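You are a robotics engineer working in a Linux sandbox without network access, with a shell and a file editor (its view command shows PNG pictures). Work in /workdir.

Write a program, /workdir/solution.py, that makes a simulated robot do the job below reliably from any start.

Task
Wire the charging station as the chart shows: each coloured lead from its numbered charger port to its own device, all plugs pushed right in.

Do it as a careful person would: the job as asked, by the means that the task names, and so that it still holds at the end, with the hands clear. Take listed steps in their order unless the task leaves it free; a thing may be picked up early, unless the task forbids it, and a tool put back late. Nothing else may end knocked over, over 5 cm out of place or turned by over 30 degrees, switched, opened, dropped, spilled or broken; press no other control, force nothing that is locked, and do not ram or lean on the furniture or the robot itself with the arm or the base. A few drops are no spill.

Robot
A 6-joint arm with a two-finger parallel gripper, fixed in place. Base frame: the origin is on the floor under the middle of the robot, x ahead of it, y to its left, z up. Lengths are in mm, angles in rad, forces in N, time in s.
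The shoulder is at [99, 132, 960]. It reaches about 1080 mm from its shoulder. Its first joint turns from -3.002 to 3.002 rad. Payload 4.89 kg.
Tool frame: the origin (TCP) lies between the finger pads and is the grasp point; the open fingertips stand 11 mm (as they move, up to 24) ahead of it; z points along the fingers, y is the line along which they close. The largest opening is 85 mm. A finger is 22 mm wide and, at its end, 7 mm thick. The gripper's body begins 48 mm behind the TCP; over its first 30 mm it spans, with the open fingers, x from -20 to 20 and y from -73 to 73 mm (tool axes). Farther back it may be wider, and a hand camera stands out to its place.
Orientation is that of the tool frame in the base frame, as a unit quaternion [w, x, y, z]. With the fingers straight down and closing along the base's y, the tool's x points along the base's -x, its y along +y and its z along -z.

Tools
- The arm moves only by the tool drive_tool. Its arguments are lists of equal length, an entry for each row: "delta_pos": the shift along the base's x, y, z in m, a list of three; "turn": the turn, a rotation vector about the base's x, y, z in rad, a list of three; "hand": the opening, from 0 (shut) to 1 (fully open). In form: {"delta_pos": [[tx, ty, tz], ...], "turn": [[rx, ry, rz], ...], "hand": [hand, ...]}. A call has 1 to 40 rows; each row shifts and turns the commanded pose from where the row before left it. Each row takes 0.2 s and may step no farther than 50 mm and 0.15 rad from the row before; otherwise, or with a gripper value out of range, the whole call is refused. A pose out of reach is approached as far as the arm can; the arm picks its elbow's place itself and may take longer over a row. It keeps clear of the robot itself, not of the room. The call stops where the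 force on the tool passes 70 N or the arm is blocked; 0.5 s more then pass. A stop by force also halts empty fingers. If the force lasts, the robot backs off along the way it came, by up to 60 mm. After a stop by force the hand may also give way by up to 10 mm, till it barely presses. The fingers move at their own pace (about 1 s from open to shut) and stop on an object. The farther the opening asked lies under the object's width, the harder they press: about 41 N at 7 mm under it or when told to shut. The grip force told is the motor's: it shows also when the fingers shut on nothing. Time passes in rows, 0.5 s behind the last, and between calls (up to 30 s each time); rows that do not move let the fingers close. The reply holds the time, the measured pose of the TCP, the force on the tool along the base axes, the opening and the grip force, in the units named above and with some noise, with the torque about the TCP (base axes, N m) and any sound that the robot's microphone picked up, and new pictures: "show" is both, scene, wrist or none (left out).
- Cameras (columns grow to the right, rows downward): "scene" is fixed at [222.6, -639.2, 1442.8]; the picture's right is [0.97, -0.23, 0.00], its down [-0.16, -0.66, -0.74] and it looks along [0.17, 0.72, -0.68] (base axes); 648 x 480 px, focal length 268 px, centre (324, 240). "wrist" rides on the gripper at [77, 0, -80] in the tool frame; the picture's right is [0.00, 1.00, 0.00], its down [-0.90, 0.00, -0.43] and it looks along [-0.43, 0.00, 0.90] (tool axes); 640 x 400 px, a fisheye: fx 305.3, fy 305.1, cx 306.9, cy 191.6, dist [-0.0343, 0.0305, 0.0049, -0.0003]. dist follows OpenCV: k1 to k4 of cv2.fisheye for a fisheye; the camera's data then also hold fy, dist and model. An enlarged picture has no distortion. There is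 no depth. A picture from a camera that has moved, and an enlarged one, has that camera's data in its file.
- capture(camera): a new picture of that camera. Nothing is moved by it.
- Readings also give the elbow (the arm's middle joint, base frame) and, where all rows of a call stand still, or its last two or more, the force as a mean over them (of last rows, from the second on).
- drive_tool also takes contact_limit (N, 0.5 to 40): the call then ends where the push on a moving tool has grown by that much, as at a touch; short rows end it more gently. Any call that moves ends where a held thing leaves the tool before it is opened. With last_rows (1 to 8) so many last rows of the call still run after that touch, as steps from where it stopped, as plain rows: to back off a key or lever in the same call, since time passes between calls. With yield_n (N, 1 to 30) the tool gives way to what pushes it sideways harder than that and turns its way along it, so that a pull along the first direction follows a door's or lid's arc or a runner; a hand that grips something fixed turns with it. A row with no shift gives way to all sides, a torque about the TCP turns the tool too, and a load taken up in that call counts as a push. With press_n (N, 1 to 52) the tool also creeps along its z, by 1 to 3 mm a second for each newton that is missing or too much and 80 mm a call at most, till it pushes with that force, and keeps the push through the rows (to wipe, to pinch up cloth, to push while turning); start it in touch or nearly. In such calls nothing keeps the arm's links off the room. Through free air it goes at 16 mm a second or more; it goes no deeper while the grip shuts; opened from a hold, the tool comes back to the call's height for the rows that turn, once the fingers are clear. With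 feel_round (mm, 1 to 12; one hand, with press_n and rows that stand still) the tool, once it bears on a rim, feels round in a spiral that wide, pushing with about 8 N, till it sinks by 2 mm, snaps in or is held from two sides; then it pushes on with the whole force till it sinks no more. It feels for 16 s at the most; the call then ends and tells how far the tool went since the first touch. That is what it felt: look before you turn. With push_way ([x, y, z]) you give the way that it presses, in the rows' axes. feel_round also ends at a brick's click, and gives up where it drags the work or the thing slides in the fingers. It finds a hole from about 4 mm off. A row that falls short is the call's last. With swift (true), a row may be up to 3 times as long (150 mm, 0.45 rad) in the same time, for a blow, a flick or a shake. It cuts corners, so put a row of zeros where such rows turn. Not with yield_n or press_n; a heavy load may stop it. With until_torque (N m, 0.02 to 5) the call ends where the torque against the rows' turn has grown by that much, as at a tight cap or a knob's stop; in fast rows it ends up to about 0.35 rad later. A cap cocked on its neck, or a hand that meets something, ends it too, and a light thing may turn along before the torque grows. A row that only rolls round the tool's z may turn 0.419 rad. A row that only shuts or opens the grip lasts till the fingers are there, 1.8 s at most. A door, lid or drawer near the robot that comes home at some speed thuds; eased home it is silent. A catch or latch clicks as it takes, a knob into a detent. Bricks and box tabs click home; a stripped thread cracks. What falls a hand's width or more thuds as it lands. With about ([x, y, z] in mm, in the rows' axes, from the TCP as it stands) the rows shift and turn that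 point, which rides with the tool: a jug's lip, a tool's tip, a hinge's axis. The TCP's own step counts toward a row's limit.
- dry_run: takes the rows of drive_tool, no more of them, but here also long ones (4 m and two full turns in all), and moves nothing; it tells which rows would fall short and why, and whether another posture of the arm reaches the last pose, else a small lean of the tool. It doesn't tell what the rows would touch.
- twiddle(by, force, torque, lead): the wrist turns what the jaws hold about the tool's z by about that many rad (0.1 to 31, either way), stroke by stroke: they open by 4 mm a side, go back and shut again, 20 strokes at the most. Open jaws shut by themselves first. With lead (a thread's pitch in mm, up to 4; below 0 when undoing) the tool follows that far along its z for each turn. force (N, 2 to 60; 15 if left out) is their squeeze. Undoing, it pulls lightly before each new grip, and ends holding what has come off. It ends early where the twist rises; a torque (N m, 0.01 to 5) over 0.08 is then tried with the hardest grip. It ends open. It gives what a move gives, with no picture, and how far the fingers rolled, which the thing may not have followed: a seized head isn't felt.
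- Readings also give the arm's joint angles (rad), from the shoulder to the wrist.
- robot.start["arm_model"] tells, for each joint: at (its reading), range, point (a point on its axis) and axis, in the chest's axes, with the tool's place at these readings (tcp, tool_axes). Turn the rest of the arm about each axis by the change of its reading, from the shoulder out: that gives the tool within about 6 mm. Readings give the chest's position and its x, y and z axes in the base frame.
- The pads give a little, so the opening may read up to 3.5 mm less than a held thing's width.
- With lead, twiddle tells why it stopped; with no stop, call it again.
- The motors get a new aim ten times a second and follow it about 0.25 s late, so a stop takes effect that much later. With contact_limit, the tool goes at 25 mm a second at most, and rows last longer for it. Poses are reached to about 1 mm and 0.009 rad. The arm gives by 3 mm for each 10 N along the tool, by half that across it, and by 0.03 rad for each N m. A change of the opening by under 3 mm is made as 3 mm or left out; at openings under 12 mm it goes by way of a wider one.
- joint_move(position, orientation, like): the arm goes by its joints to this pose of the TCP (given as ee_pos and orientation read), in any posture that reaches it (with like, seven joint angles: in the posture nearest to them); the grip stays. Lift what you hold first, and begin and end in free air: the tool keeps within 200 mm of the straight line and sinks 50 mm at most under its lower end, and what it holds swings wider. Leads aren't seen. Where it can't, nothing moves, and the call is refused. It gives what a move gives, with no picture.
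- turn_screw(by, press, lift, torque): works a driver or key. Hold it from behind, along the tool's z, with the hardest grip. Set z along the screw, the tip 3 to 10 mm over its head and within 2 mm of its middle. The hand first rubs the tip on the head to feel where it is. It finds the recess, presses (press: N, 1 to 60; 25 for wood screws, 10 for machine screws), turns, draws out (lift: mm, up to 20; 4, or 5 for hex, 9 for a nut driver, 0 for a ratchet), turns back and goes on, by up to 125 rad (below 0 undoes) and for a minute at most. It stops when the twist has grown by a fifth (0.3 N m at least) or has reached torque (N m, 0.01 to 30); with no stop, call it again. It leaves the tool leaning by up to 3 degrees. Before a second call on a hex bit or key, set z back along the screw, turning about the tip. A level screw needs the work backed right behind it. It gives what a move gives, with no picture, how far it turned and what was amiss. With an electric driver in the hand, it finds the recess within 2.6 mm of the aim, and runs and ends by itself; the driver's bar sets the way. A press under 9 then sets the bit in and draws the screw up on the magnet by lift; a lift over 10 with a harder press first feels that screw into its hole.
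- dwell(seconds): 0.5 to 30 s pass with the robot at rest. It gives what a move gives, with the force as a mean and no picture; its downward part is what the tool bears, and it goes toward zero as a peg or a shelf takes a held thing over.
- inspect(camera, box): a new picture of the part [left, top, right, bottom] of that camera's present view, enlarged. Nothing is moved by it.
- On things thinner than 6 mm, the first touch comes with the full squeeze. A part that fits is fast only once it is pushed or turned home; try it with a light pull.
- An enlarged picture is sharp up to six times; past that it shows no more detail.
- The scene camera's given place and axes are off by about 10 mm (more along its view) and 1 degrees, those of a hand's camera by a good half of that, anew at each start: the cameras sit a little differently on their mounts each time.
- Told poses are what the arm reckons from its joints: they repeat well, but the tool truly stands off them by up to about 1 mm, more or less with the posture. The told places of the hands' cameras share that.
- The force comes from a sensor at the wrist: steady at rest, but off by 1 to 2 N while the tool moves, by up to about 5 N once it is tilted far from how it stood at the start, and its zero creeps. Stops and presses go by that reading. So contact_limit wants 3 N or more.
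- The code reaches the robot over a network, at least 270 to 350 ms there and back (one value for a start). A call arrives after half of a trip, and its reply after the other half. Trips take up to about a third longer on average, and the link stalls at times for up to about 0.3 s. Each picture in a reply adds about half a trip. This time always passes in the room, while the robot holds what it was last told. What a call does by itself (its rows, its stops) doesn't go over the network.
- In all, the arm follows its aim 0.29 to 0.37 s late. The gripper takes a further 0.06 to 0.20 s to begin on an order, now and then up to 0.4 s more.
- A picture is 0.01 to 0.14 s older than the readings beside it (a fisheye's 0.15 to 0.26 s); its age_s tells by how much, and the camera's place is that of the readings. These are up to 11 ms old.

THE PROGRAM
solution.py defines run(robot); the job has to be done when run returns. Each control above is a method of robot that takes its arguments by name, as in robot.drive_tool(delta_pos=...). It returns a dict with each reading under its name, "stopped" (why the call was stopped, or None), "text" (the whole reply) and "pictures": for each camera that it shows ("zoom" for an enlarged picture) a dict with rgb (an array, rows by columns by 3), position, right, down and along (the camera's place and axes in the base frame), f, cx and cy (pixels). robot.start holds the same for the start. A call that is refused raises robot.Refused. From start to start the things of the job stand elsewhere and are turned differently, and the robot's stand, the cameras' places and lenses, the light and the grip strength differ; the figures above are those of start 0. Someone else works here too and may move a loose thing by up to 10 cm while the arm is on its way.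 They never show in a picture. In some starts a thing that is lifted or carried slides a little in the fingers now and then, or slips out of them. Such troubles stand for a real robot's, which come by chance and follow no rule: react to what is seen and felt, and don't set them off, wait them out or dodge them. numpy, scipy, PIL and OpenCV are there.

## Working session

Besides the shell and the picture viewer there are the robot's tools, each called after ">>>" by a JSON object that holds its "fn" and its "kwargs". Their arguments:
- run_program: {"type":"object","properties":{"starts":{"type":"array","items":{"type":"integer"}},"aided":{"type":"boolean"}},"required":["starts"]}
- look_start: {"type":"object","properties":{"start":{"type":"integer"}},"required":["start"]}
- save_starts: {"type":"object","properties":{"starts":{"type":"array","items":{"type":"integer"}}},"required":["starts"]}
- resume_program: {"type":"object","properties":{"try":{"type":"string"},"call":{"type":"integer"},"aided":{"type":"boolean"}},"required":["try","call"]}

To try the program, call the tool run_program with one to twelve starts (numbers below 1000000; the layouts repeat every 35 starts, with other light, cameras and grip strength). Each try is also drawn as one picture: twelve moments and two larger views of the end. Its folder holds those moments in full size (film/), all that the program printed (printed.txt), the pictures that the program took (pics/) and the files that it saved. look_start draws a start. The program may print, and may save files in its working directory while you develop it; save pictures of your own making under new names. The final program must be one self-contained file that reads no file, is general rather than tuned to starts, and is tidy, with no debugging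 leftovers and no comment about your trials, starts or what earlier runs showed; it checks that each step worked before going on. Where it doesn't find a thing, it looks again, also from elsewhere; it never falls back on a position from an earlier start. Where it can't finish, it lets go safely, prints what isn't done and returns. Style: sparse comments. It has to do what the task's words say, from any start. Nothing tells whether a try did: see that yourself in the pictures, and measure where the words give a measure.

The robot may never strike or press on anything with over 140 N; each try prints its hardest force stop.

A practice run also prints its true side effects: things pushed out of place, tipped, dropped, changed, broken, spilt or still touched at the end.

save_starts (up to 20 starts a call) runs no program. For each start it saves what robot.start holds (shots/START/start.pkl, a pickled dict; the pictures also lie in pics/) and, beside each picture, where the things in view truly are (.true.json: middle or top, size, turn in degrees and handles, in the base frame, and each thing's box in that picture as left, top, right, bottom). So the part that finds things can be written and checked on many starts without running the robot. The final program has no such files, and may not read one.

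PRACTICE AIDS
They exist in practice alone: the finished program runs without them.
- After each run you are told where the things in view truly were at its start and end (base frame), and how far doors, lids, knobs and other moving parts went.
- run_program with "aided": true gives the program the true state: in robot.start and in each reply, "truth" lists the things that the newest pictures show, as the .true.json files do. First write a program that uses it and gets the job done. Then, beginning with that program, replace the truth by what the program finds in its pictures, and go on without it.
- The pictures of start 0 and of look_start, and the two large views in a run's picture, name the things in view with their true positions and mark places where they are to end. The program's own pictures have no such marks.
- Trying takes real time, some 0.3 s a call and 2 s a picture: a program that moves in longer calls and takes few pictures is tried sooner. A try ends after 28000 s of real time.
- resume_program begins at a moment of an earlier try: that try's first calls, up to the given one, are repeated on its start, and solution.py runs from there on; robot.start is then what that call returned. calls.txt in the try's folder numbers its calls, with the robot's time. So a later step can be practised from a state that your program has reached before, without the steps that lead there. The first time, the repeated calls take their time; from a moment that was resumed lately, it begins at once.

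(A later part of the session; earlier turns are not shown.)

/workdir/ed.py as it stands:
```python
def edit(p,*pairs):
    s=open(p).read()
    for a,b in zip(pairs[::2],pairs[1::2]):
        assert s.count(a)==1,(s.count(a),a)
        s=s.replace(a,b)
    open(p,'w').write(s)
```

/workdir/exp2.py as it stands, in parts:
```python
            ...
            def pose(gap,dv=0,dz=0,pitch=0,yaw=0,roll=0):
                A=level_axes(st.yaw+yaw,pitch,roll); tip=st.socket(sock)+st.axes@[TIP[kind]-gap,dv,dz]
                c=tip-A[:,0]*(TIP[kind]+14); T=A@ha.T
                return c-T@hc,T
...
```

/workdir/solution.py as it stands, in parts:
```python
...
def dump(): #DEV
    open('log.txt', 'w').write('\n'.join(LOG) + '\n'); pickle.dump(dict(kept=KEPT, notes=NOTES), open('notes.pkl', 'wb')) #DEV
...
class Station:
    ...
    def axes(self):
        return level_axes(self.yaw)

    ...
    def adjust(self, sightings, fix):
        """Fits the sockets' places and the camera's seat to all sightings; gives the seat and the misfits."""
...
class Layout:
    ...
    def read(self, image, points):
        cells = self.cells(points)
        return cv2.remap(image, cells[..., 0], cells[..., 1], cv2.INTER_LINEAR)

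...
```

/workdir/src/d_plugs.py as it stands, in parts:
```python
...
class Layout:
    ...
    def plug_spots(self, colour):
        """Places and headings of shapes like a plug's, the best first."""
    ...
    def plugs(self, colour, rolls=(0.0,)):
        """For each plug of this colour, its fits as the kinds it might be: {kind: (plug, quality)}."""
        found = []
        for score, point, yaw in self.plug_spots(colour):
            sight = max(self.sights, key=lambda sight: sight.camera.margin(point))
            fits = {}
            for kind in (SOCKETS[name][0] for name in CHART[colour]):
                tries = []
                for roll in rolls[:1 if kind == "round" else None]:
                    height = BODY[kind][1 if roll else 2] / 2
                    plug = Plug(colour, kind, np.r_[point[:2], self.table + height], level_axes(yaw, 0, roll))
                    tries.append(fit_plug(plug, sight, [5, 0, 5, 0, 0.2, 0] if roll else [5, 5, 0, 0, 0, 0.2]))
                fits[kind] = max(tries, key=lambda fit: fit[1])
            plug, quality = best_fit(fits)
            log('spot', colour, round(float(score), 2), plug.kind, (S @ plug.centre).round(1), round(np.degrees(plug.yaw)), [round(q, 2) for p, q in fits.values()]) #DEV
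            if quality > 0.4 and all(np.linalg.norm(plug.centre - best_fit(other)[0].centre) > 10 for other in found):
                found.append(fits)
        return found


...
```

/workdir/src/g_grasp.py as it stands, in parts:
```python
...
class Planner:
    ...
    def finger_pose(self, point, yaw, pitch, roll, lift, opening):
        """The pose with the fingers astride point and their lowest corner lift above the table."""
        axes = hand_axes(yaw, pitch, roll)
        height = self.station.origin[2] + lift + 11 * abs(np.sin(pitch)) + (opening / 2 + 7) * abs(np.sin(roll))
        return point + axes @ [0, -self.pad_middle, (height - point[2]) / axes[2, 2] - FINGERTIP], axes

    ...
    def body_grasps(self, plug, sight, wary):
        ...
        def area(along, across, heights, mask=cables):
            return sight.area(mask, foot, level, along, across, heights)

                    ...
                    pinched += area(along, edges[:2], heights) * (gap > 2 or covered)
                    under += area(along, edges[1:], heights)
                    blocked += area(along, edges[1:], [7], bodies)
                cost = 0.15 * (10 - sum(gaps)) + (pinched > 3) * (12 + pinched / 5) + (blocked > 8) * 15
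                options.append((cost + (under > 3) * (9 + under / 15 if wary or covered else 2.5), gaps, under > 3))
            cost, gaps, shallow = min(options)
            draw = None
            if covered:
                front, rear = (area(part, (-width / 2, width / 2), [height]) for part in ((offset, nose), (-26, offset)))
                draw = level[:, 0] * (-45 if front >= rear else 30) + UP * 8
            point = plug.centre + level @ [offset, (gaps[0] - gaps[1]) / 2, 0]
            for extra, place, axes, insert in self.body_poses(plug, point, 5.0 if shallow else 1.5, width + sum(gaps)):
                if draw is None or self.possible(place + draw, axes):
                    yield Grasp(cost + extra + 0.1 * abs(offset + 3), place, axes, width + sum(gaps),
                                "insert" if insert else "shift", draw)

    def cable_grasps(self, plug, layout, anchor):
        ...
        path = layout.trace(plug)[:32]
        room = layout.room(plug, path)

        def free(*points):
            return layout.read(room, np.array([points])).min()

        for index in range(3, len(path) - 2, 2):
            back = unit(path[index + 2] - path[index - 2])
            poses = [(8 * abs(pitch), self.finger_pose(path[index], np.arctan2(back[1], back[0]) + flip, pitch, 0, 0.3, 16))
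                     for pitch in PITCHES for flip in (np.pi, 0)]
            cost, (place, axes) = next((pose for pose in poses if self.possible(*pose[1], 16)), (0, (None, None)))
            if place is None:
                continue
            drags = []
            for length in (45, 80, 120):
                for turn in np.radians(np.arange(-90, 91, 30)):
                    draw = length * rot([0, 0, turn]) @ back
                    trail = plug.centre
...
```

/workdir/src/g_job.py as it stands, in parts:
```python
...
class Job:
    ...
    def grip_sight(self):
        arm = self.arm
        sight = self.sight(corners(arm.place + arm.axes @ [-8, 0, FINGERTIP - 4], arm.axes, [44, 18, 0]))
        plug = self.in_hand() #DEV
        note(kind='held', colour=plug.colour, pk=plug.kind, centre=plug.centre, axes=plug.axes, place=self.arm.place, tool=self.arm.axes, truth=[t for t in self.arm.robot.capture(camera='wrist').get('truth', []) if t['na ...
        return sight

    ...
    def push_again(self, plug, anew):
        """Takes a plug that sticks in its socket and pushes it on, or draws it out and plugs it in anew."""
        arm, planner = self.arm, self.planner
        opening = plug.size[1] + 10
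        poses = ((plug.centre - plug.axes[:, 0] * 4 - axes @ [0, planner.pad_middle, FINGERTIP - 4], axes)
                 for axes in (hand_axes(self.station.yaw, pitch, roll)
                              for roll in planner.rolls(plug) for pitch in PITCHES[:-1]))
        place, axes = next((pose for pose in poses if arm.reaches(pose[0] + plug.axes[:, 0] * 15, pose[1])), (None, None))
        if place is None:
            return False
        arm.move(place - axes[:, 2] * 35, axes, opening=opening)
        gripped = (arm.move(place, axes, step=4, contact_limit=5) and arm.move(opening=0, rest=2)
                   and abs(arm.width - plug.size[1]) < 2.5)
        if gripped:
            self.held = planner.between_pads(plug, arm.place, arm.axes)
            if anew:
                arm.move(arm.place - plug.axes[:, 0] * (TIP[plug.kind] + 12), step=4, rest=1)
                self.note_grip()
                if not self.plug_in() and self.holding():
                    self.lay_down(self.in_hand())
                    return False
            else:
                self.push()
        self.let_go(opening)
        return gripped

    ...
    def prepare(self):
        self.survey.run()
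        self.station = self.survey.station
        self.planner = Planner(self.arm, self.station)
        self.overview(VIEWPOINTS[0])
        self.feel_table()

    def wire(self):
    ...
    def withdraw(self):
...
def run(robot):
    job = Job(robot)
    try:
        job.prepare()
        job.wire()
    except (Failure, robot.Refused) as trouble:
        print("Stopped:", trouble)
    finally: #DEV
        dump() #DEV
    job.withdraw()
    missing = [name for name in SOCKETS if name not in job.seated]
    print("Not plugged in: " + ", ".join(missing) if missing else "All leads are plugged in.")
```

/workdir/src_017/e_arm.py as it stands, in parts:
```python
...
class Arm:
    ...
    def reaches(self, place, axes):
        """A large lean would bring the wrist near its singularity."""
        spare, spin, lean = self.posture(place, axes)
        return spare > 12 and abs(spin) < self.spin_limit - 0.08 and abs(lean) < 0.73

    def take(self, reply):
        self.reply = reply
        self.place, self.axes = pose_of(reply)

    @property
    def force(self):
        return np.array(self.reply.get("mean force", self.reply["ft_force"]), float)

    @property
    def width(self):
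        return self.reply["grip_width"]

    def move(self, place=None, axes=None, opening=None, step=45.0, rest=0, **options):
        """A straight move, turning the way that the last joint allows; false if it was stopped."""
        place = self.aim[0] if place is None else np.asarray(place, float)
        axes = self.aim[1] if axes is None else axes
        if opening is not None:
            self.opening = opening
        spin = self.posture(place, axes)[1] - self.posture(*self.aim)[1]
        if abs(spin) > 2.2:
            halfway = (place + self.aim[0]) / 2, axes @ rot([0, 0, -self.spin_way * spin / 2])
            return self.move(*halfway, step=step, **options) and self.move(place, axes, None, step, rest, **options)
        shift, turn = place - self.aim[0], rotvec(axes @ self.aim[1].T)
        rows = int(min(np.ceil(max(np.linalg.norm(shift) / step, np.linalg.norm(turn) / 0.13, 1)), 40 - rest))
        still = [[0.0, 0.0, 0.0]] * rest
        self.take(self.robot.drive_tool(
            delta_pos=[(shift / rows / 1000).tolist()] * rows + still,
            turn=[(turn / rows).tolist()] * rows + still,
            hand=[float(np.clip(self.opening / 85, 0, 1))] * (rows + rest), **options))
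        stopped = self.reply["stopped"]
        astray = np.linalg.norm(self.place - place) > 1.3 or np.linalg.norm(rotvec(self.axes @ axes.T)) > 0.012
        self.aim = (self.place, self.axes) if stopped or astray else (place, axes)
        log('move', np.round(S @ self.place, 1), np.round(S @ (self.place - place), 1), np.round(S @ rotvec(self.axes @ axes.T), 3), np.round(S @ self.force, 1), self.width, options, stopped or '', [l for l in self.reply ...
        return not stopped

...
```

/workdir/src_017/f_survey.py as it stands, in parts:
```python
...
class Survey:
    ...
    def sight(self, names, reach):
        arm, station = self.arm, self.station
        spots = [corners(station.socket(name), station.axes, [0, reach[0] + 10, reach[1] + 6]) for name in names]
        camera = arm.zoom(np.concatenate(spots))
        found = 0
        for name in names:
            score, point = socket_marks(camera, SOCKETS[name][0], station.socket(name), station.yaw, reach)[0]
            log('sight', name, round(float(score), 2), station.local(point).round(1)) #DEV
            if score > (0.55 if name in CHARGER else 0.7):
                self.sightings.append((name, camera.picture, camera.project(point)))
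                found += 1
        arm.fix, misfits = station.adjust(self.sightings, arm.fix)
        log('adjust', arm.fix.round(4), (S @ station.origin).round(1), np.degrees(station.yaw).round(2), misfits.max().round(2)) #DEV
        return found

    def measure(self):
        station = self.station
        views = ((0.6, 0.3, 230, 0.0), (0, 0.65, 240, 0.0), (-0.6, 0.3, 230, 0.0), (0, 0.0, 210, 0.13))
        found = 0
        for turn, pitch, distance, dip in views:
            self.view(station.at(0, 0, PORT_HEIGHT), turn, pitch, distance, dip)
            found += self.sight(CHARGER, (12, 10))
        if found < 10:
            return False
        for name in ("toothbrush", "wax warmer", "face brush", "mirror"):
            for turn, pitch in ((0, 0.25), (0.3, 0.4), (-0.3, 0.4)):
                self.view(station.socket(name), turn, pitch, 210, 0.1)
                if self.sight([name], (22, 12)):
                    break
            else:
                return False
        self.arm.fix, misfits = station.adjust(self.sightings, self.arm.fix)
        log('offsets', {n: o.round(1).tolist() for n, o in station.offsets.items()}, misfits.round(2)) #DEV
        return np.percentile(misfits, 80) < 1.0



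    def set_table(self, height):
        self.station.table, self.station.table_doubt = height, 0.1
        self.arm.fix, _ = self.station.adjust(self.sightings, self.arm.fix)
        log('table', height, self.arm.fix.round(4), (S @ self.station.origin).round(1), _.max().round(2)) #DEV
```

View /workdir/v/a.png

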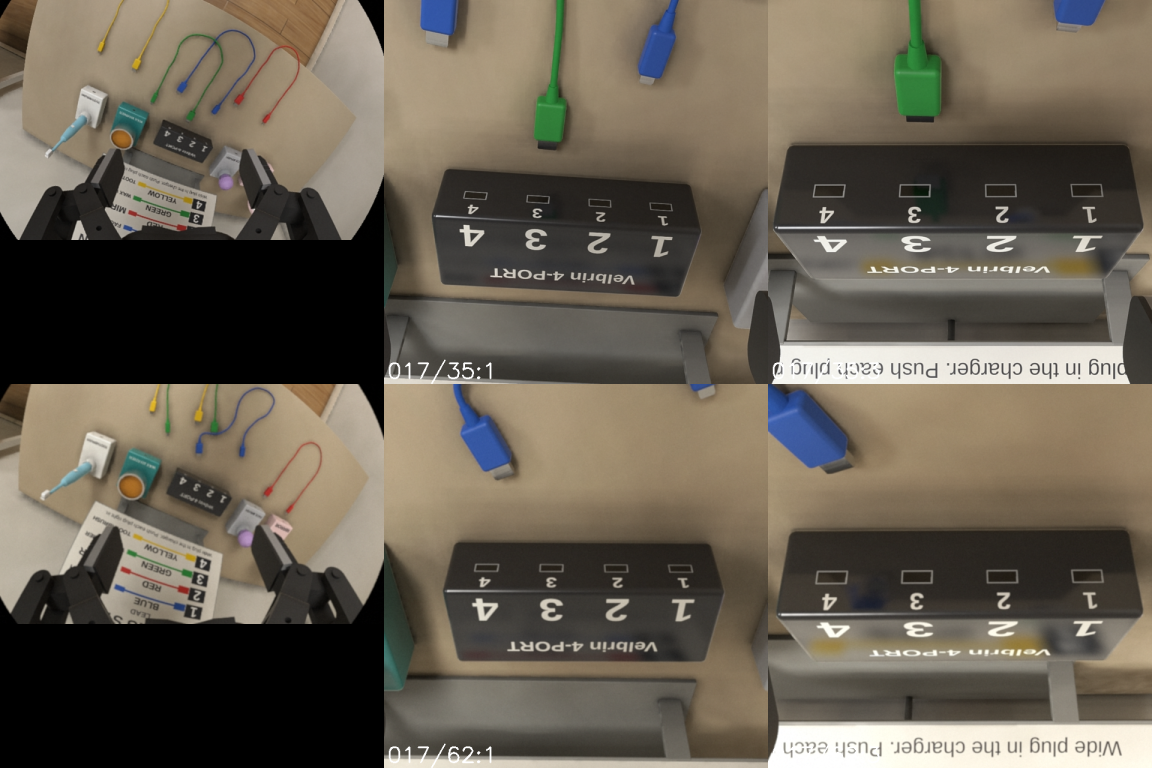

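```bash
cd /workdir && cp -r src src_018 && python3 - <<'EOF'
from ed import edit
edit('src/e_arm.py',
'''    @property
    def force(self):
        return np.array(self.reply.get("mean force", self.reply["ft_force"]), float)

''','',
'np.round(S @ self.force, 1)','np.round(S @ np.array(self.reply.get("mean force", self.reply["ft_force"]), float), 1)')
edit('src/f_survey.py',
'''        return np.percentile(misfits, 80) < 1.0



''','''        return np.percentile(misfits, 80) < 1.0

''')
edit('src/g_grasp.py',
'''                front, rear = (area(part, (-width / 2, width / 2), [height]) for part in ((offset, nose), (-26, offset)))
''','''                front, rear = (area(part, (-width / 2, width / 2), [height])
                               for part in ((offset, nose), (-26, offset)))
''',
'''            poses = [(8 * abs(pitch), self.finger_pose(path[index], np.arctan2(back[1], back[0]) + flip, pitch, 0, 0.3, 16))
''','''            yaw = np.arctan2(back[1], back[0])
            poses = [(8 * abs(pitch), self.finger_pose(path[index], yaw + flip, pitch, 0, 0.3, 16))
''')
edit('src/g_job.py',
'''        place, axes = next((pose for pose in poses if arm.reaches(pose[0] + plug.axes[:, 0] * 15, pose[1])), (None, None))
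''','''        place, axes = next((pose for pose in poses if arm.reaches(pose[0] + plug.axes[:, 0] * 15, pose[1])),
                           (None, None))
''',
'''    except (Failure, robot.Refused) as trouble:
        print("Stopped:", trouble)
''','''    except Exception as trouble:
        import traceback; traceback.print_exc() #DEV
        print("Stopped:", repr(trouble))
''')
EOF
python3 build.py final && grep -n "log(\|note(\|keep(\|dump(\|DEV\|open(\|pickle\|truth\| S @" solution.py; wc -l solution.py; grep -n "#" solution.py; python3 - <<'EOF'
import ast,re
s=open('/workdir/solution.py').read()
t=ast.parse(s)
names=set()
for n in ast.walk(t):
    if isinstance(n,(ast.FunctionDef,ast.ClassDef)): names.add(n.name)
    if isinstance(n,ast.Name) and isinstance(n.ctx,ast.Store): names.add(n.id)
    if isinstance(n,ast.Attribute) and isinstance(n.ctx,ast.Store): names.add(n.attr)
    if isinstance(n,ast.arg): names.add(n.arg)
for n in sorted(names):
    if len(re.findall(r'\b'+n+r'\b',s))<2: print('unused',n)
# unused locals per function
for f in ast.walk(t):
    if isinstance(f,ast.FunctionDef):
        st={n.id for n in ast.walk(f) if isinstance(n,ast.Name) and isinstance(n.ctx,ast.Store)}|{a.arg for a in f.args.args}
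        ld={n.id for n in ast.walk(f) if isinstance(n,ast.Name) and isinstance(n.ctx,ast.Load)}
        u=st-ld-{'_','self'}
        if u: print(f.name,u)
print([i+1 for i,l in enumerate(s.split('\n')) if len(l)>120])
print([m.start() for m in re.finditer(r'\n\n\n\n',s)])
EOF
```

```text
141:    teal = ramp(np.minimum(green, blue) / red, 1.3, 1.9) * ramp(-np.abs(np.log(blue / green)), -0.4, -0.2)
1438 solution.py
16:# Sockets: kind, and rough place along the row of faces, leftward from the charger's middle.
68:# ---------------------------------------------------------------- pictures
132:# ---------------------------------------------------------------- the station
258:# ---------------------------------------------------------------- the plugs
371:        own = cv2.morphologyEx(own.astype(np.uint8), cv2.MORPH_CLOSE, disc(1.1 * scale))  # fills highlights
540:# ---------------------------------------------------------------- the order of work
620:# ---------------------------------------------------------------- the arm
732:# ---------------------------------------------------------------- the survey
828:# ---------------------------------------------------------------- ways to hold a plug
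852:    purpose: str  # "insert", "shift" (to a better spot) or "drag" (by the cable)
853:    draw: np.ndarray = None  # the first move, out from under other cables
1018:# ---------------------------------------------------------------- the job
1035:    # Looking
1141:    # Holding
1221:    # Plugging in
1327:    # The whole
plugs {'score'}
sight {'misfits'}
[]
[]
```

```bash
cd /workdir && python3 - <<'EOF'
from ed import edit
edit('src/d_plugs.py',
'for score, point, yaw in self.plug_spots(colour):','for _, point, yaw in self.plug_spots(colour):',
"round(float(score), 2), plug.kind","plug.kind")
edit('src/f_survey.py',
'''        arm.fix, misfits = station.adjust(self.sightings, arm.fix)
''','''        arm.fix, _ = station.adjust(self.sightings, arm.fix)
''','misfits.max().round(2)) #DEV\n        return found','_.max().round(2)) #DEV\n        return found')
edit('src/g_job.py',
'''    job = Job(robot)
    try:
        job.prepare()
        job.wire()
    except Exception as trouble:
        import traceback; traceback.print_exc() #DEV
        print("Stopped:", repr(trouble))
    finally: #DEV
        dump() #DEV
    job.withdraw()
''','''    job = Job(robot)
    for _ in range(3):
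        try:
            if job.station is None:
                job.prepare()
            job.wire()
            break
        except Exception as trouble:
            import traceback; traceback.print_exc() #DEV
            print("Interrupted:", repr(trouble))
        finally:
            dump() #DEV
            job.withdraw()
''')
EOF
python3 build.py final && tail -50 solution.py && md5sum solution.py
```

```text
            if self.handle(loose.pop(next_socket(self.layout, loose, homes, handicap))):
                return True
        return False

    def prepare(self):
        self.survey.run()
        self.station = self.survey.station
        self.planner = Planner(self.arm, self.station)
        self.overview(VIEWPOINTS[0])
        self.feel_table()

    def wire(self):
        searches = 0
        for _ in range(45):
            if len(self.seated) == len(SOCKETS) and all([self.check_socket(name) for name in SOCKETS]):
                return
            if len(self.seated) == len(SOCKETS):
                continue
            self.overview(VIEWPOINTS[searches % len(VIEWPOINTS)])
            if self.handle_next():
                searches = 0
                continue
            searches += 1
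            for name in SOCKETS.keys() - self.seated:
                self.check_socket(name)

    def withdraw(self):
        arm = self.arm
        if self.holding():
            arm.move([*arm.place[:2], self.station.origin[2] + FINGERTIP + 2], step=6, contact_limit=5)
            self.let_go(arm.width + 8)
        if self.station is not None:
            self.rise(90)
            arm.move(self.station.at(*VIEWPOINTS[0]), hand_axes(self.station.yaw), opening=85)


def run(robot):
    job = Job(robot)
    for _ in range(3):
        try:
            if job.station is None:
                job.prepare()
            job.wire()
            break
        except Exception as trouble:
            print("Interrupted:", repr(trouble))
        finally:
            job.withdraw()
    missing = [name for name in SOCKETS if name not in job.seated]
    print("Not plugged in: " + ", ".join(missing) if missing else "All leads are plugged in.")
5be5d5c05fada8ede6edc9613c727e7e  solution.py
```

>>> {"fn": "run_program", "kwargs": {"starts": [58,61,64,65,66,67,68,69,71,73,76,77]}}

```text
start 58: the program ran to its end; ended at 413 s after 233 calls; force stops 0; side effects: none; picture: runs/019_start58/film.png
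truly, at the start (base frame, mm): red lead middle [677.0, 11.0, 743.0]; red wide plug middle [640.0, -133.0, 746.0], turned -171.0 degrees; red round plug middle [759.0, -114.0, 746.0], turned -171.0 degrees; blue lead middle [577.0, -129.0, 743.0]; blue wide plug middle [647.0, -260.0, 745.0], turned -128.0 degrees; blue narrow plug middle [720.0, -165.0, 745.0], turned -128.0 degrees; yellow lead middle [323.0, -210.0, 743.0]; yellow wide plug middle [421.0, -320.0, 745.0], turned -164.0 degrees; yellow narrow plug middle [311.0, -357.0, 745.0], turned -163.0 degrees; green lead middle [456.0, -199.0, 743.0]; green wide plug middle [591.0, -297.0, 745.0], turned -146.0 degrees; green round plug middle [474.0, -323.0, 746.0], turned -140.0 degrees; electric toothbrush middle [503.0, -588.0, 890.0], turned -135.0 degrees
truly, at the end (base frame, mm): red lead middle [688.0, -98.0, 754.0]; red wide plug middle [668.0, -287.0, 769.0], turned -135.0 degrees; red round plug middle [874.0, -82.0, 768.0], turned -135.0 degrees; blue lead middle [636.0, -129.0, 751.0]; blue wide plug middle [697.0, -258.0, 768.0], turned -135.0 degrees; blue narrow plug middle [777.0, -176.0, 768.0], turned -135.0 degrees; yellow lead middle [440.0, -341.0, 752.0]; yellow wide plug middle [612.0, -343.0, 768.0], turned -135.0 degrees; yellow narrow plug middle [434.0, -519.0, 768.0], turned -135.0 degrees; green lead middle [516.0, -266.0, 752.0]; green wide plug middle [640.0, -315.0, 768.0], turned -135.0 degrees; green round plug middle [531.0, -425.0, 768.0], turned -135.0 degrees; face brush middle [846.0, -245.0, 819.0], turned -135.0 degrees
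All leads are plugged in.

start 61: the program ran to its end; ended at 415 s after 243 calls; force stops 0; side effects: none; picture: runs/019_start61/film.png
truly, at the start (base frame, mm): red lead middle [737.0, 83.0, 743.0]; red wide plug middle [769.0, -62.0, 745.0], turned -144.0 degrees; red round plug middle [866.0, 9.0, 746.0], turned -144.0 degrees; blue lead middle [568.0, -74.0, 743.0]; blue wide plug middle [645.0, -189.0, 745.0], turned -121.0 degrees; blue narrow plug middle [720.0, -104.0, 745.0], turned -117.0 degrees; yellow lead middle [346.0, -359.0, 743.0]; yellow wide plug middle [487.0, -406.0, 745.0], turned -132.0 degrees; yellow narrow plug middle [405.0, -494.0, 745.0], turned -132.0 degrees; green lead middle [496.0, -198.0, 743.0]; green wide plug middle [630.0, -253.0, 745.0], turned -132.0 degrees; green round plug middle [550.0, -340.0, 746.0], turned -138.0 degrees; face brush middle [881.0, -209.0, 819.0], turned -135.0 degrees
truly, at the end (base frame, mm): red lead middle [724.0, -63.0, 753.0]; red wide plug middle [704.0, -251.0, 768.0], turned -135.0 degrees; red round plug middle [909.0, -46.0, 768.0], turned -135.0 degrees; blue lead middle [668.0, -99.0, 751.0]; blue wide plug middle [732.0, -223.0, 768.0], turned -135.0 degrees; blue narrow plug middle [813.0, -141.0, 768.0], turned -135.0 degrees; yellow lead middle [472.0, -306.0, 753.0]; yellow wide plug middle [647.0, -308.0, 768.0], turned -135.0 degrees; yellow narrow plug middle [470.0, -484.0, 768.0], turned -135.0 degrees; green lead middle [523.0, -244.0, 751.0]; green wide plug middle [676.0, -280.0, 768.0], turned -135.0 degrees; green round plug middle [566.0, -389.0, 768.0], turned -135.0 degrees; face brush middle [881.0, -209.0, 819.0], turned -135.0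 degrees
All leads are plugged in.

start 64: the program ran to its end; ended at 419 s after 235 calls; force stops 0; side effects: none; picture: runs/019_start64/film.png
truly, at the start (base frame, mm): red lead middle [657.0, -142.0, 744.0]; red wide plug middle [754.0, -263.0, 745.0], turned -121.0 degrees; red round plug middle [797.0, -156.0, 746.0], turned -124.0 degrees; blue lead middle [703.0, -164.0, 743.0]; blue wide plug middle [712.0, -313.0, 745.0], turned -146.0 degrees; blue narrow plug middle [825.0, -251.0, 745.0], turned -152.0 degrees; yellow lead middle [421.0, -465.0, 743.0]; yellow wide plug middle [551.0, -537.0, 745.0], turned -143.0 degrees; yellow narrow plug middle [455.0, -609.0, 745.0], turned -143.0 degrees; green lead middle [590.0, -330.0, 743.0]; green wide plug middle [714.0, -411.0, 745.0], turned -147.0 degrees; green round plug middle [613.0, -477.0, 746.0], turned -147.0 degrees; electric toothbrush middle [609.0, -694.0, 890.0], turned -135.0 degrees
truly, at the end (base frame, mm): red lead middle [794.0, -204.0, 754.0]; red wide plug middle [775.0, -393.0, 768.0], turned -135.0 degrees; red round plug middle [980.0, -188.0, 768.0], turned -135.0 degrees; blue lead middle [753.0, -224.0, 750.0]; blue wide plug middle [803.0, -365.0, 768.0], turned -135.0 degrees; blue narrow plug middle [883.0, -282.0, 768.0], turned -135.0 degrees; yellow lead middle [543.0, -447.0, 753.0]; yellow wide plug middle [718.0, -449.0, 768.0], turned -135.0 degrees; yellow narrow plug middle [540.0, -625.0, 768.0], turned -135.0 degrees; green lead middle [594.0, -384.0, 751.0]; green wide plug middle [746.0, -421.0, 768.0], turned -135.0 degrees; green round plug middle [637.0, -531.0, 768.0], turned -135.0 degrees; face brush middle [952.0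, -351.0, 819.0], turned -135.0 degrees
All leads are plugged in.

start 65: the program ran to its end; ended at 524 s after 289 calls; force stops 0; side effects: none; picture: runs/019_start65/film.png
truly, at the start (base frame, mm): red lead middle [630.0, -113.0, 743.0]; red wide plug middle [744.0, -207.0, 745.0], turned -107.0 degrees; red round plug middle [779.0, -92.0, 746.0], turned -107.0 degrees; blue lead middle [663.0, -162.0, 743.0]; blue wide plug middle [725.0, -297.0, 745.0], turned -132.0 degrees; blue narrow plug middle [804.0, -207.0, 745.0], turned -131.0 degrees; yellow lead middle [367.0, -424.0, 743.0]; yellow wide plug middle [513.0, -395.0, 745.0], turned -103.0 degrees; yellow narrow plug middle [486.0, -512.0, 745.0], turned -103.0 degrees; green lead middle [506.0, -267.0, 743.0]; green wide plug middle [654.0, -270.0, 745.0], turned -115.0 degrees; green round plug middle [603.0, -379.0, 746.0], turned -115.0 degrees
truly, at the end (base frame, mm): red lead middle [795.0, -134.0, 750.0]; red wide plug middle [775.0, -322.0, 767.0], turned -135.0 degrees; red round plug middle [980.0, -117.0, 768.0], turned -135.0 degrees; blue lead middle [751.0, -155.0, 752.0]; blue wide plug middle [803.0, -294.0, 768.0], turned -135.0 degrees; blue narrow plug middle [884.0, -211.0, 768.0], turned -135.0 degrees; yellow lead middle [543.0, -375.0, 752.0]; yellow wide plug middle [718.0, -378.0, 768.0], turned -135.0 degrees; yellow narrow plug middle [541.0, -554.0, 768.0], turned -135.0 degrees; green lead middle [584.0, -328.0, 751.0]; green wide plug middle [746.0, -350.0, 768.0], turned -135.0 degrees; green round plug middle [637.0, -460.0, 768.0], turned -135.0 degrees; face brush middle [952.0, -280.0, 819.0], turned -135.0 degrees
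All leads are plugged in.

start 66: the program ran to its end; ended at 415 s after 237 calls; force stops 0; side effects: none; picture: runs/019_start66/film.png
truly, at the start (base frame, mm): red lead middle [661.0, -96.0, 743.0]; red wide plug middle [712.0, -235.0, 745.0], turned -136.0 degrees; red round plug middle [798.0, -152.0, 746.0], turned -136.0 degrees; blue lead middle [609.0, -88.0, 743.0]; blue wide plug middle [632.0, -235.0, 745.0], turned -147.0 degrees; blue narrow plug middle [732.0, -169.0, 745.0], turned -146.0 degrees; yellow lead middle [308.0, -318.0, 742.0]; yellow wide plug middle [454.0, -345.0, 745.0], turned -124.0 degrees; yellow narrow plug middle [386.0, -443.0, 745.0], turned -124.0 degrees; green lead middle [520.0, -216.0, 743.0]; green wide plug middle [634.0, -311.0, 745.0], turned -153.0 degrees; green round plug middle [527.0, -365.0, 746.0], turned -153.0 degrees
truly, at the end (base frame, mm): red lead middle [723.0, -134.0, 754.0]; red wide plug middle [704.0, -322.0, 768.0], turned -135.0 degrees; red round plug middle [909.0, -117.0, 768.0], turned -135.0 degrees; blue lead middle [683.0, -153.0, 751.0]; blue wide plug middle [732.0, -294.0, 768.0], turned -135.0 degrees; blue narrow plug middle [813.0, -212.0, 768.0], turned -135.0 degrees; yellow lead middle [469.0, -379.0, 753.0]; yellow wide plug middle [647.0, -379.0, 768.0], turned -135.0 degrees; yellow narrow plug middle [470.0, -555.0, 768.0], turned -135.0 degrees; green lead middle [532.0, -305.0, 752.0]; green wide plug middle [676.0, -350.0, 768.0], turned -135.0 degrees; green round plug middle [566.0, -460.0, 768.0], turned -135.0 degrees; face brush middle [881.0, -280.0, 819.0], turned -135.0 degrees
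All leads are plugged in.

start 67: the program ran to its end; ended at 473 s after 272 calls; force stops 0; side effects: none; picture: runs/019_start67/film.png
truly, at the start (base frame, mm): red lead middle [830.0, 14.0, 743.0]; red wide plug middle [884.0, -125.0, 745.0], turned -135.0 degrees; red round plug middle [969.0, -40.0, 746.0], turned -135.0 degrees; blue lead middle [646.0, -152.0, 744.0]; blue wide plug middle [661.0, -301.0, 745.0], turned -148.0 degrees; blue narrow plug middle [763.0, -238.0, 745.0], turned -149.0 degrees; yellow lead middle [465.0, -348.0, 743.0]; yellow wide plug middle [604.0, -400.0, 745.0], turned -134.0 degrees; yellow narrow plug middle [520.0, -485.0, 745.0], turned -134.0 degrees; green lead middle [658.0, -156.0, 743.0]; green wide plug middle [807.0, -178.0, 745.0], turned -126.0 degrees; green round plug middle [736.0, -282.0, 746.0], turned -122.0 degrees
truly, at the end (base frame, mm): red lead middle [817.0, -121.0, 754.0]; red wide plug middle [810.0, -287.0, 768.0], turned -135.0 degrees; red round plug middle [1015.0, -82.0, 768.0], turned -135.0 degrees; blue lead middle [767.0, -148.0, 751.0]; blue wide plug middle [838.0, -258.0, 768.0], turned -135.0 degrees; blue narrow plug middle [919.0, -176.0, 767.0], turned -135.0 degrees; yellow lead middle [575.0, -344.0, 752.0]; yellow wide plug middle [754.0, -343.0, 768.0], turned -135.0 degrees; yellow narrow plug middle [576.0, -519.0, 768.0], turned -135.0 degrees; green lead middle [668.0, -256.0, 752.0]; green wide plug middle [782.0, -315.0, 768.0], turned -135.0 degrees; green round plug middle [672.0, -425.0, 768.0], turned -135.0 degrees; face brush middle [987.0, -245.0, 819.0], turned -135.0 degrees
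All leads are plugged in.

start 68: the program ran to its end; ended at 440 s after 246 calls; force stops 0; side effects: none; picture: runs/019_start68/film.png
truly, at the start (base frame, mm): red lead middle [708.0, 66.0, 743.0]; red wide plug middle [764.0, -71.0, 745.0], turned -134.0 degrees; red round plug middle [848.0, 14.0, 746.0], turned -134.0 degrees; blue lead middle [622.0, -85.0, 743.0]; blue wide plug middle [672.0, -225.0, 745.0], turned -136.0 degrees; blue narrow plug middle [758.0, -142.0, 745.0], turned -136.0 degrees; yellow lead middle [334.0, -380.0, 743.0]; yellow wide plug middle [483.0, -386.0, 745.0], turned -116.0 degrees; yellow narrow plug middle [429.0, -494.0, 745.0], turned -116.0 degrees; green lead middle [529.0, -114.0, 743.0]; green wide plug middle [677.0, -125.0, 745.0], turned -118.0 degrees; green round plug middle [620.0, -231.0, 746.0], turned -118.0 degrees; electric toothbrush middle [538.0, -552.0, 890.0], turned -135.0 degrees; wiring chart middle [869.0, -445.0, 905.0], turned -135.0 degrees; face brush middle [881.0, -209.0, 819.0], turned -135.0 degrees
truly, at the end (base frame, mm): red lead middle [723.0, -64.0, 752.0]; red wide plug middle [704.0, -251.0, 768.0], turned -135.0 degrees; red round plug middle [909.0, -47.0, 768.0], turned -135.0 degrees; blue lead middle [655.0, -131.0, 751.0]; blue wide plug middle [732.0, -223.0, 768.0], turned -135.0 degrees; blue narrow plug middle [813.0, -141.0, 768.0], turned -135.0 degrees; yellow lead middle [469.0, -309.0, 751.0]; yellow wide plug middle [647.0, -308.0, 768.0], turned -135.0 degrees; yellow narrow plug middle [470.0, -484.0, 768.0], turned -135.0 degrees; green lead middle [534.0, -234.0, 752.0]; green wide plug middle [676.0, -280.0, 768.0], turned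 -135.0 degrees; green round plug middle [566.0, -389.0, 768.0], turned -135.0 degrees; face brush middle [881.0, -209.0, 819.0], turned -135.0 degrees
All leads are plugged in.

start 69: the program ran to its end; ended at 465 s after 262 calls; force stops 0; side effects: none; picture: runs/019_start69/film.png
truly, at the start (base frame, mm): red lead middle [716.0, 55.0, 742.0]; red wide plug middle [701.0, -93.0, 745.0], turned -162.0 degrees; blue lead middle [615.0, -146.0, 743.0]; blue wide plug middle [656.0, -290.0, 745.0], turned -141.0 degrees; blue narrow plug middle [747.0, -211.0, 745.0], turned -140.0 degrees; yellow lead middle [425.0, -365.0, 743.0]; yellow wide plug middle [570.0, -400.0, 745.0], turned -127.0 degrees; yellow narrow plug middle [496.0, -494.0, 745.0], turned -127.0 degrees; green lead middle [625.0, -233.0, 743.0]; green wide plug middle [758.0, -299.0, 745.0], turned -140.0 degrees; green round plug middle [666.0, -376.0, 746.0], turned -140.0 degrees; electric toothbrush middle [644.0, -588.0, 890.0], turned -135.0 degrees
truly, at the end (base frame, mm): red lead middle [830.0, -98.0, 751.0]; red wide plug middle [810.0, -287.0, 768.0], turned -135.0 degrees; red round plug middle [1015.0, -82.0, 768.0], turned -135.0 degrees; blue lead middle [788.0, -118.0, 753.0]; blue wide plug middle [838.0, -258.0, 768.0], turned -135.0 degrees; blue narrow plug middle [919.0, -176.0, 768.0], turned -135.0 degrees; yellow lead middle [574.0, -344.0, 753.0]; yellow wide plug middle [754.0, -343.0, 768.0], turned -135.0 degrees; yellow narrow plug middle [576.0, -519.0, 768.0], turned -135.0 degrees; green lead middle [637.0, -271.0, 751.0]; green wide plug middle [782.0, -315.0, 768.0], turned -135.0 degrees; green round plug middle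 [672.0, -425.0, 768.0], turned -135.0 degrees; face brush middle [987.0, -245.0, 819.0], turned -135.0 degrees
All leads are plugged in.

start 71: the program ran to its end; ended at 438 s after 233 calls; force stops 0; side effects: none; picture: runs/019_start71/film.png
truly, at the start (base frame, mm): red lead middle [900.0, 198.0, 743.0]; red wide plug middle [923.0, 51.0, 745.0], turned -148.0 degrees; red round plug middle [1024.0, 116.0, 746.0], turned -148.0 degrees; blue lead middle [773.0, 80.0, 743.0]; blue wide plug middle [792.0, -67.0, 745.0], turned -149.0 degrees; blue narrow plug middle [894.0, -4.0, 745.0], turned -149.0 degrees; yellow lead middle [450.0, -228.0, 743.0]; yellow wide plug middle [585.0, -290.0, 745.0], turned -138.0 degrees; yellow narrow plug middle [495.0, -369.0, 745.0], turned -138.0 degrees; green lead middle [609.0, -109.0, 743.0]; green wide plug middle [749.0, -159.0, 745.0], turned -134.0 degrees; green round plug middle [666.0, -246.0, 746.0], turned -134.0 degrees; electric toothbrush middle [644.0, -446.0, 890.0], turned -135.0 degrees
truly, at the end (base frame, mm): red lead middle [829.0, 43.0, 754.0]; red wide plug middle [810.0, -145.0, 768.0], turned -135.0 degrees; red round plug middle [1015.0, 60.0, 768.0], turned -135.0 degrees; blue lead middle [789.0, 23.0, 751.0]; blue wide plug middle [838.0, -117.0, 768.0], turned -135.0 degrees; blue narrow plug middle [919.0, -35.0, 768.0], turned -135.0 degrees; yellow lead middle [578.0, -200.0, 753.0]; yellow wide plug middle [754.0, -202.0, 768.0], turned -135.0 degrees; yellow narrow plug middle [576.0, -378.0, 768.0], turned -135.0 degrees; green lead middle [629.0, -138.0, 752.0]; green wide plug middle [782.0, -173.0, 768.0], turned -135.0 degrees; green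 round plug middle [672.0, -283.0, 768.0], turned -135.0 degrees; face brush middle [987.0, -103.0, 819.0], turned -135.0 degrees
All leads are plugged in.

start 73: the program ran to its end; ended at 442 s after 259 calls; force stops 0; side effects: none; picture: runs/019_start73/film.png
truly, at the start (base frame, mm): red lead middle [683.0, -26.0, 743.0]; red wide plug middle [677.0, -174.0, 745.0], turned -158.0 degrees; red round plug middle [789.0, -130.0, 746.0], turned -158.0 degrees; blue lead middle [626.0, -177.0, 744.0]; blue wide plug middle [633.0, -336.0, 745.0], turned -141.0 degrees; blue narrow plug middle [725.0, -259.0, 745.0], turned -141.0 degrees; yellow lead middle [496.0, -244.0, 744.0]; yellow wide plug middle [588.0, -363.0, 745.0], turned -164.0 degrees; yellow narrow plug middle [469.0, -389.0, 746.0], turned -167.0 degrees; green lead middle [438.0, -264.0, 743.0]; green wide plug middle [586.0, -271.0, 746.0], turned -114.0 degrees; green round plug middle [533.0, -378.0, 746.0], turned -117.0 degrees
truly, at the end (base frame, mm): red lead middle [724.0, -134.0, 753.0]; red wide plug middle [704.0, -322.0, 768.0], turned -135.0 degrees; red round plug middle [909.0, -117.0, 768.0], turned -135.0 degrees; blue lead middle [700.0, -143.0, 753.0]; blue wide plug middle [732.0, -294.0, 768.0], turned -135.0 degrees; blue narrow plug middle [813.0, -212.0, 768.0], turned -135.0 degrees; yellow lead middle [482.0, -369.0, 753.0]; yellow wide plug middle [647.0, -379.0, 768.0], turned -135.0 degrees; yellow narrow plug middle [470.0, -554.0, 768.0], turned -136.0 degrees; green lead middle [508.0, -339.0, 752.0]; green wide plug middle [676.0, -350.0, 768.0], turned -135.0 degrees; green round plug middle [566.0, -460.0, 768.0],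 turned -135.0 degrees; face brush middle [881.0, -280.0, 819.0], turned -135.0 degrees
All leads are plugged in.

start 76: the program ran to its end; ended at 481 s after 270 calls; force stops 0; side effects: none; picture: runs/019_start76/film.png
truly, at the start (base frame, mm): red lead middle [777.0, 45.0, 743.0]; red wide plug middle [807.0, -100.0, 745.0], turned -144.0 degrees; red round plug middle [905.0, -31.0, 746.0], turned -144.0 degrees; blue lead middle [701.0, -84.0, 743.0]; blue wide plug middle [705.0, -233.0, 745.0], turned -155.0 degrees; blue narrow plug middle [813.0, -180.0, 745.0], turned -155.0 degrees; yellow lead middle [485.0, -319.0, 743.0]; yellow wide plug middle [633.0, -335.0, 745.0], turned -120.0 degrees; yellow narrow plug middle [571.0, -438.0, 745.0], turned -120.0 degrees; green lead middle [511.0, -244.0, 743.0]; green wide plug middle [654.0, -284.0, 745.0], turned -129.0 degrees; green round plug middle [579.0, -377.0, 746.0], turned -129.0 degrees
truly, at the end (base frame, mm): red lead middle [794.0, -134.0, 754.0]; red wide plug middle [775.0, -322.0, 768.0], turned -135.0 degrees; red round plug middle [980.0, -117.0, 768.0], turned -135.0 degrees; blue lead middle [742.0, -165.0, 751.0]; blue wide plug middle [803.0, -294.0, 768.0], turned -135.0 degrees; blue narrow plug middle [883.0, -212.0, 768.0], turned -135.0 degrees; yellow lead middle [543.0, -376.0, 753.0]; yellow wide plug middle [718.0, -379.0, 768.0], turned -135.0 degrees; yellow narrow plug middle [540.0, -555.0, 768.0], turned -135.0 degrees; green lead middle [583.0, -328.0, 751.0]; green wide plug middle [746.0, -350.0, 768.0], turned -135.0 degrees; green round plug middle [637.0, -460.0, 768.0], turned -135.0 degrees; face brush middle [952.0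, -280.0, 819.0], turned -135.0 degrees
All leads are plugged in.

start 77: the program ran to its end; ended at 402 s after 234 calls; force stops 0; side effects: none; picture: runs/019_start77/film.png
truly, at the start (base frame, mm): red lead middle [725.0, -52.0, 744.0]; red wide plug middle [841.0, -146.0, 745.0], turned -111.0 degrees; red round plug middle [871.0, -31.0, 746.0], turned -103.0 degrees; blue lead middle [764.0, -72.0, 743.0]; blue wide plug middle [820.0, -207.0, 745.0], turned -126.0 degrees; blue narrow plug middle [906.0, -120.0, 745.0], turned -135.0 degrees; yellow lead middle [581.0, -239.0, 743.0]; yellow wide plug middle [723.0, -282.0, 745.0], turned -131.0 degrees; yellow narrow plug middle [644.0, -373.0, 745.0], turned -131.0 degrees; green lead middle [636.0, -194.0, 743.0]; green wide plug middle [772.0, -253.0, 745.0], turned -137.0 degrees; green round plug middle [685.0, -335.0, 746.0], turned -137.0 degrees
truly, at the end (base frame, mm): red lead middle [865.0, -63.0, 752.0]; red wide plug middle [845.0, -251.0, 768.0], turned -135.0 degrees; red round plug middle [1050.0, -47.0, 768.0], turned -135.0 degrees; blue lead middle [817.0, -89.0, 752.0]; blue wide plug middle [874.0, -223.0, 768.0], turned -135.0 degrees; blue narrow plug middle [954.0, -141.0, 768.0], turned -135.0 degrees; yellow lead middle [609.0, -310.0, 752.0]; yellow wide plug middle [789.0, -308.0, 768.0], turned -135.0 degrees; yellow narrow plug middle [611.0, -484.0, 768.0], turned -135.0 degrees; green lead middle [669.0, -238.0, 752.0]; green wide plug middle [817.0, -280.0, 768.0], turned -135.0 degrees; green round plug middle [708.0, -389.0, 768.0], turned -135.0 degrees; face brush middle [1022.0, -209.0, 819.0], turned -135.0 degrees
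All leads are plugged in.
```

View /workdir/runs/019_start73/film.png

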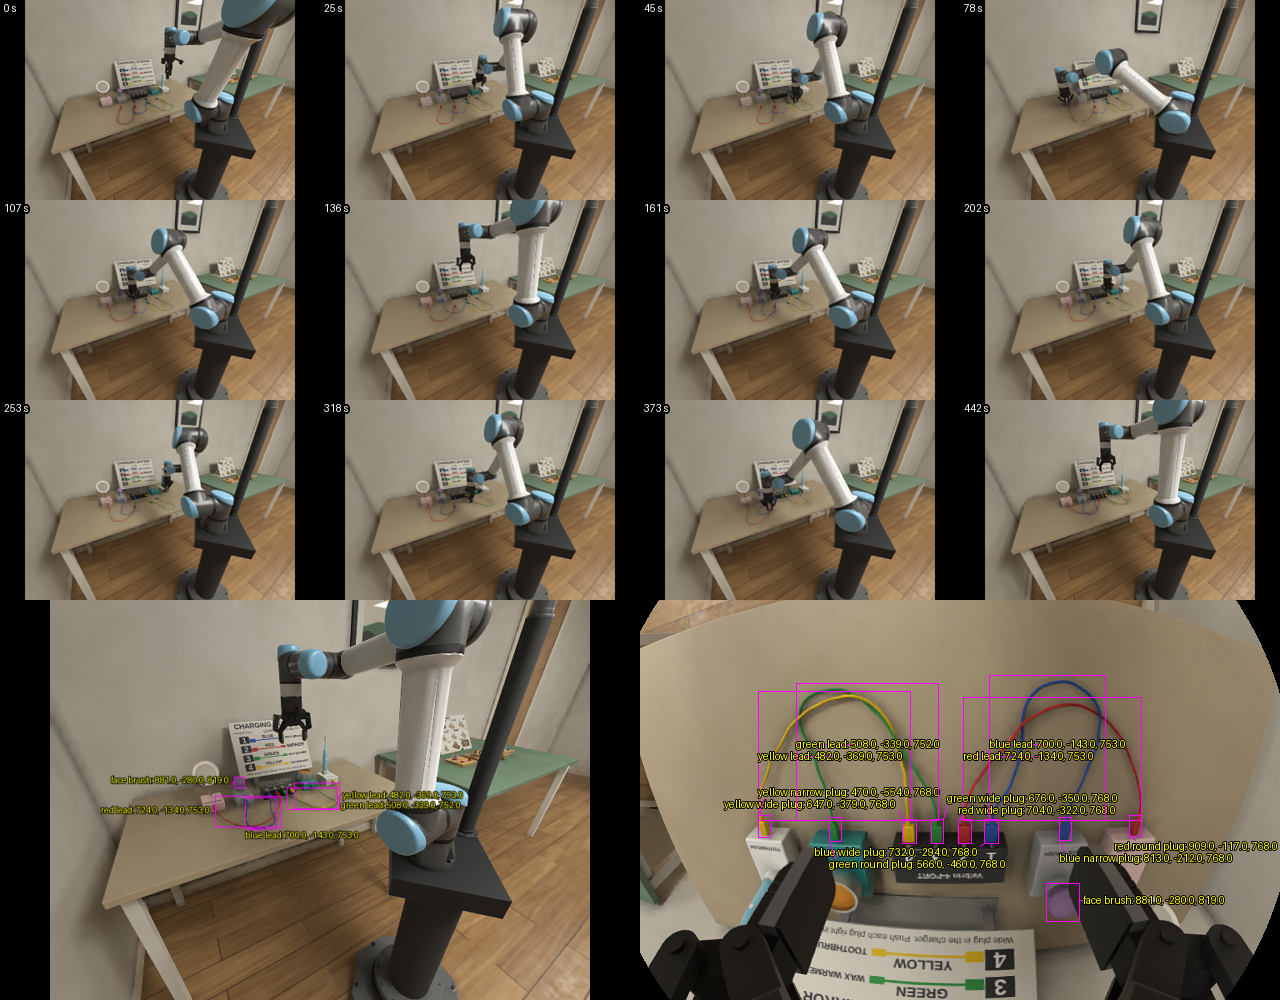

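```bash
cd /workdir && cp solution.py final_019.py
```

```text
(no output)
```

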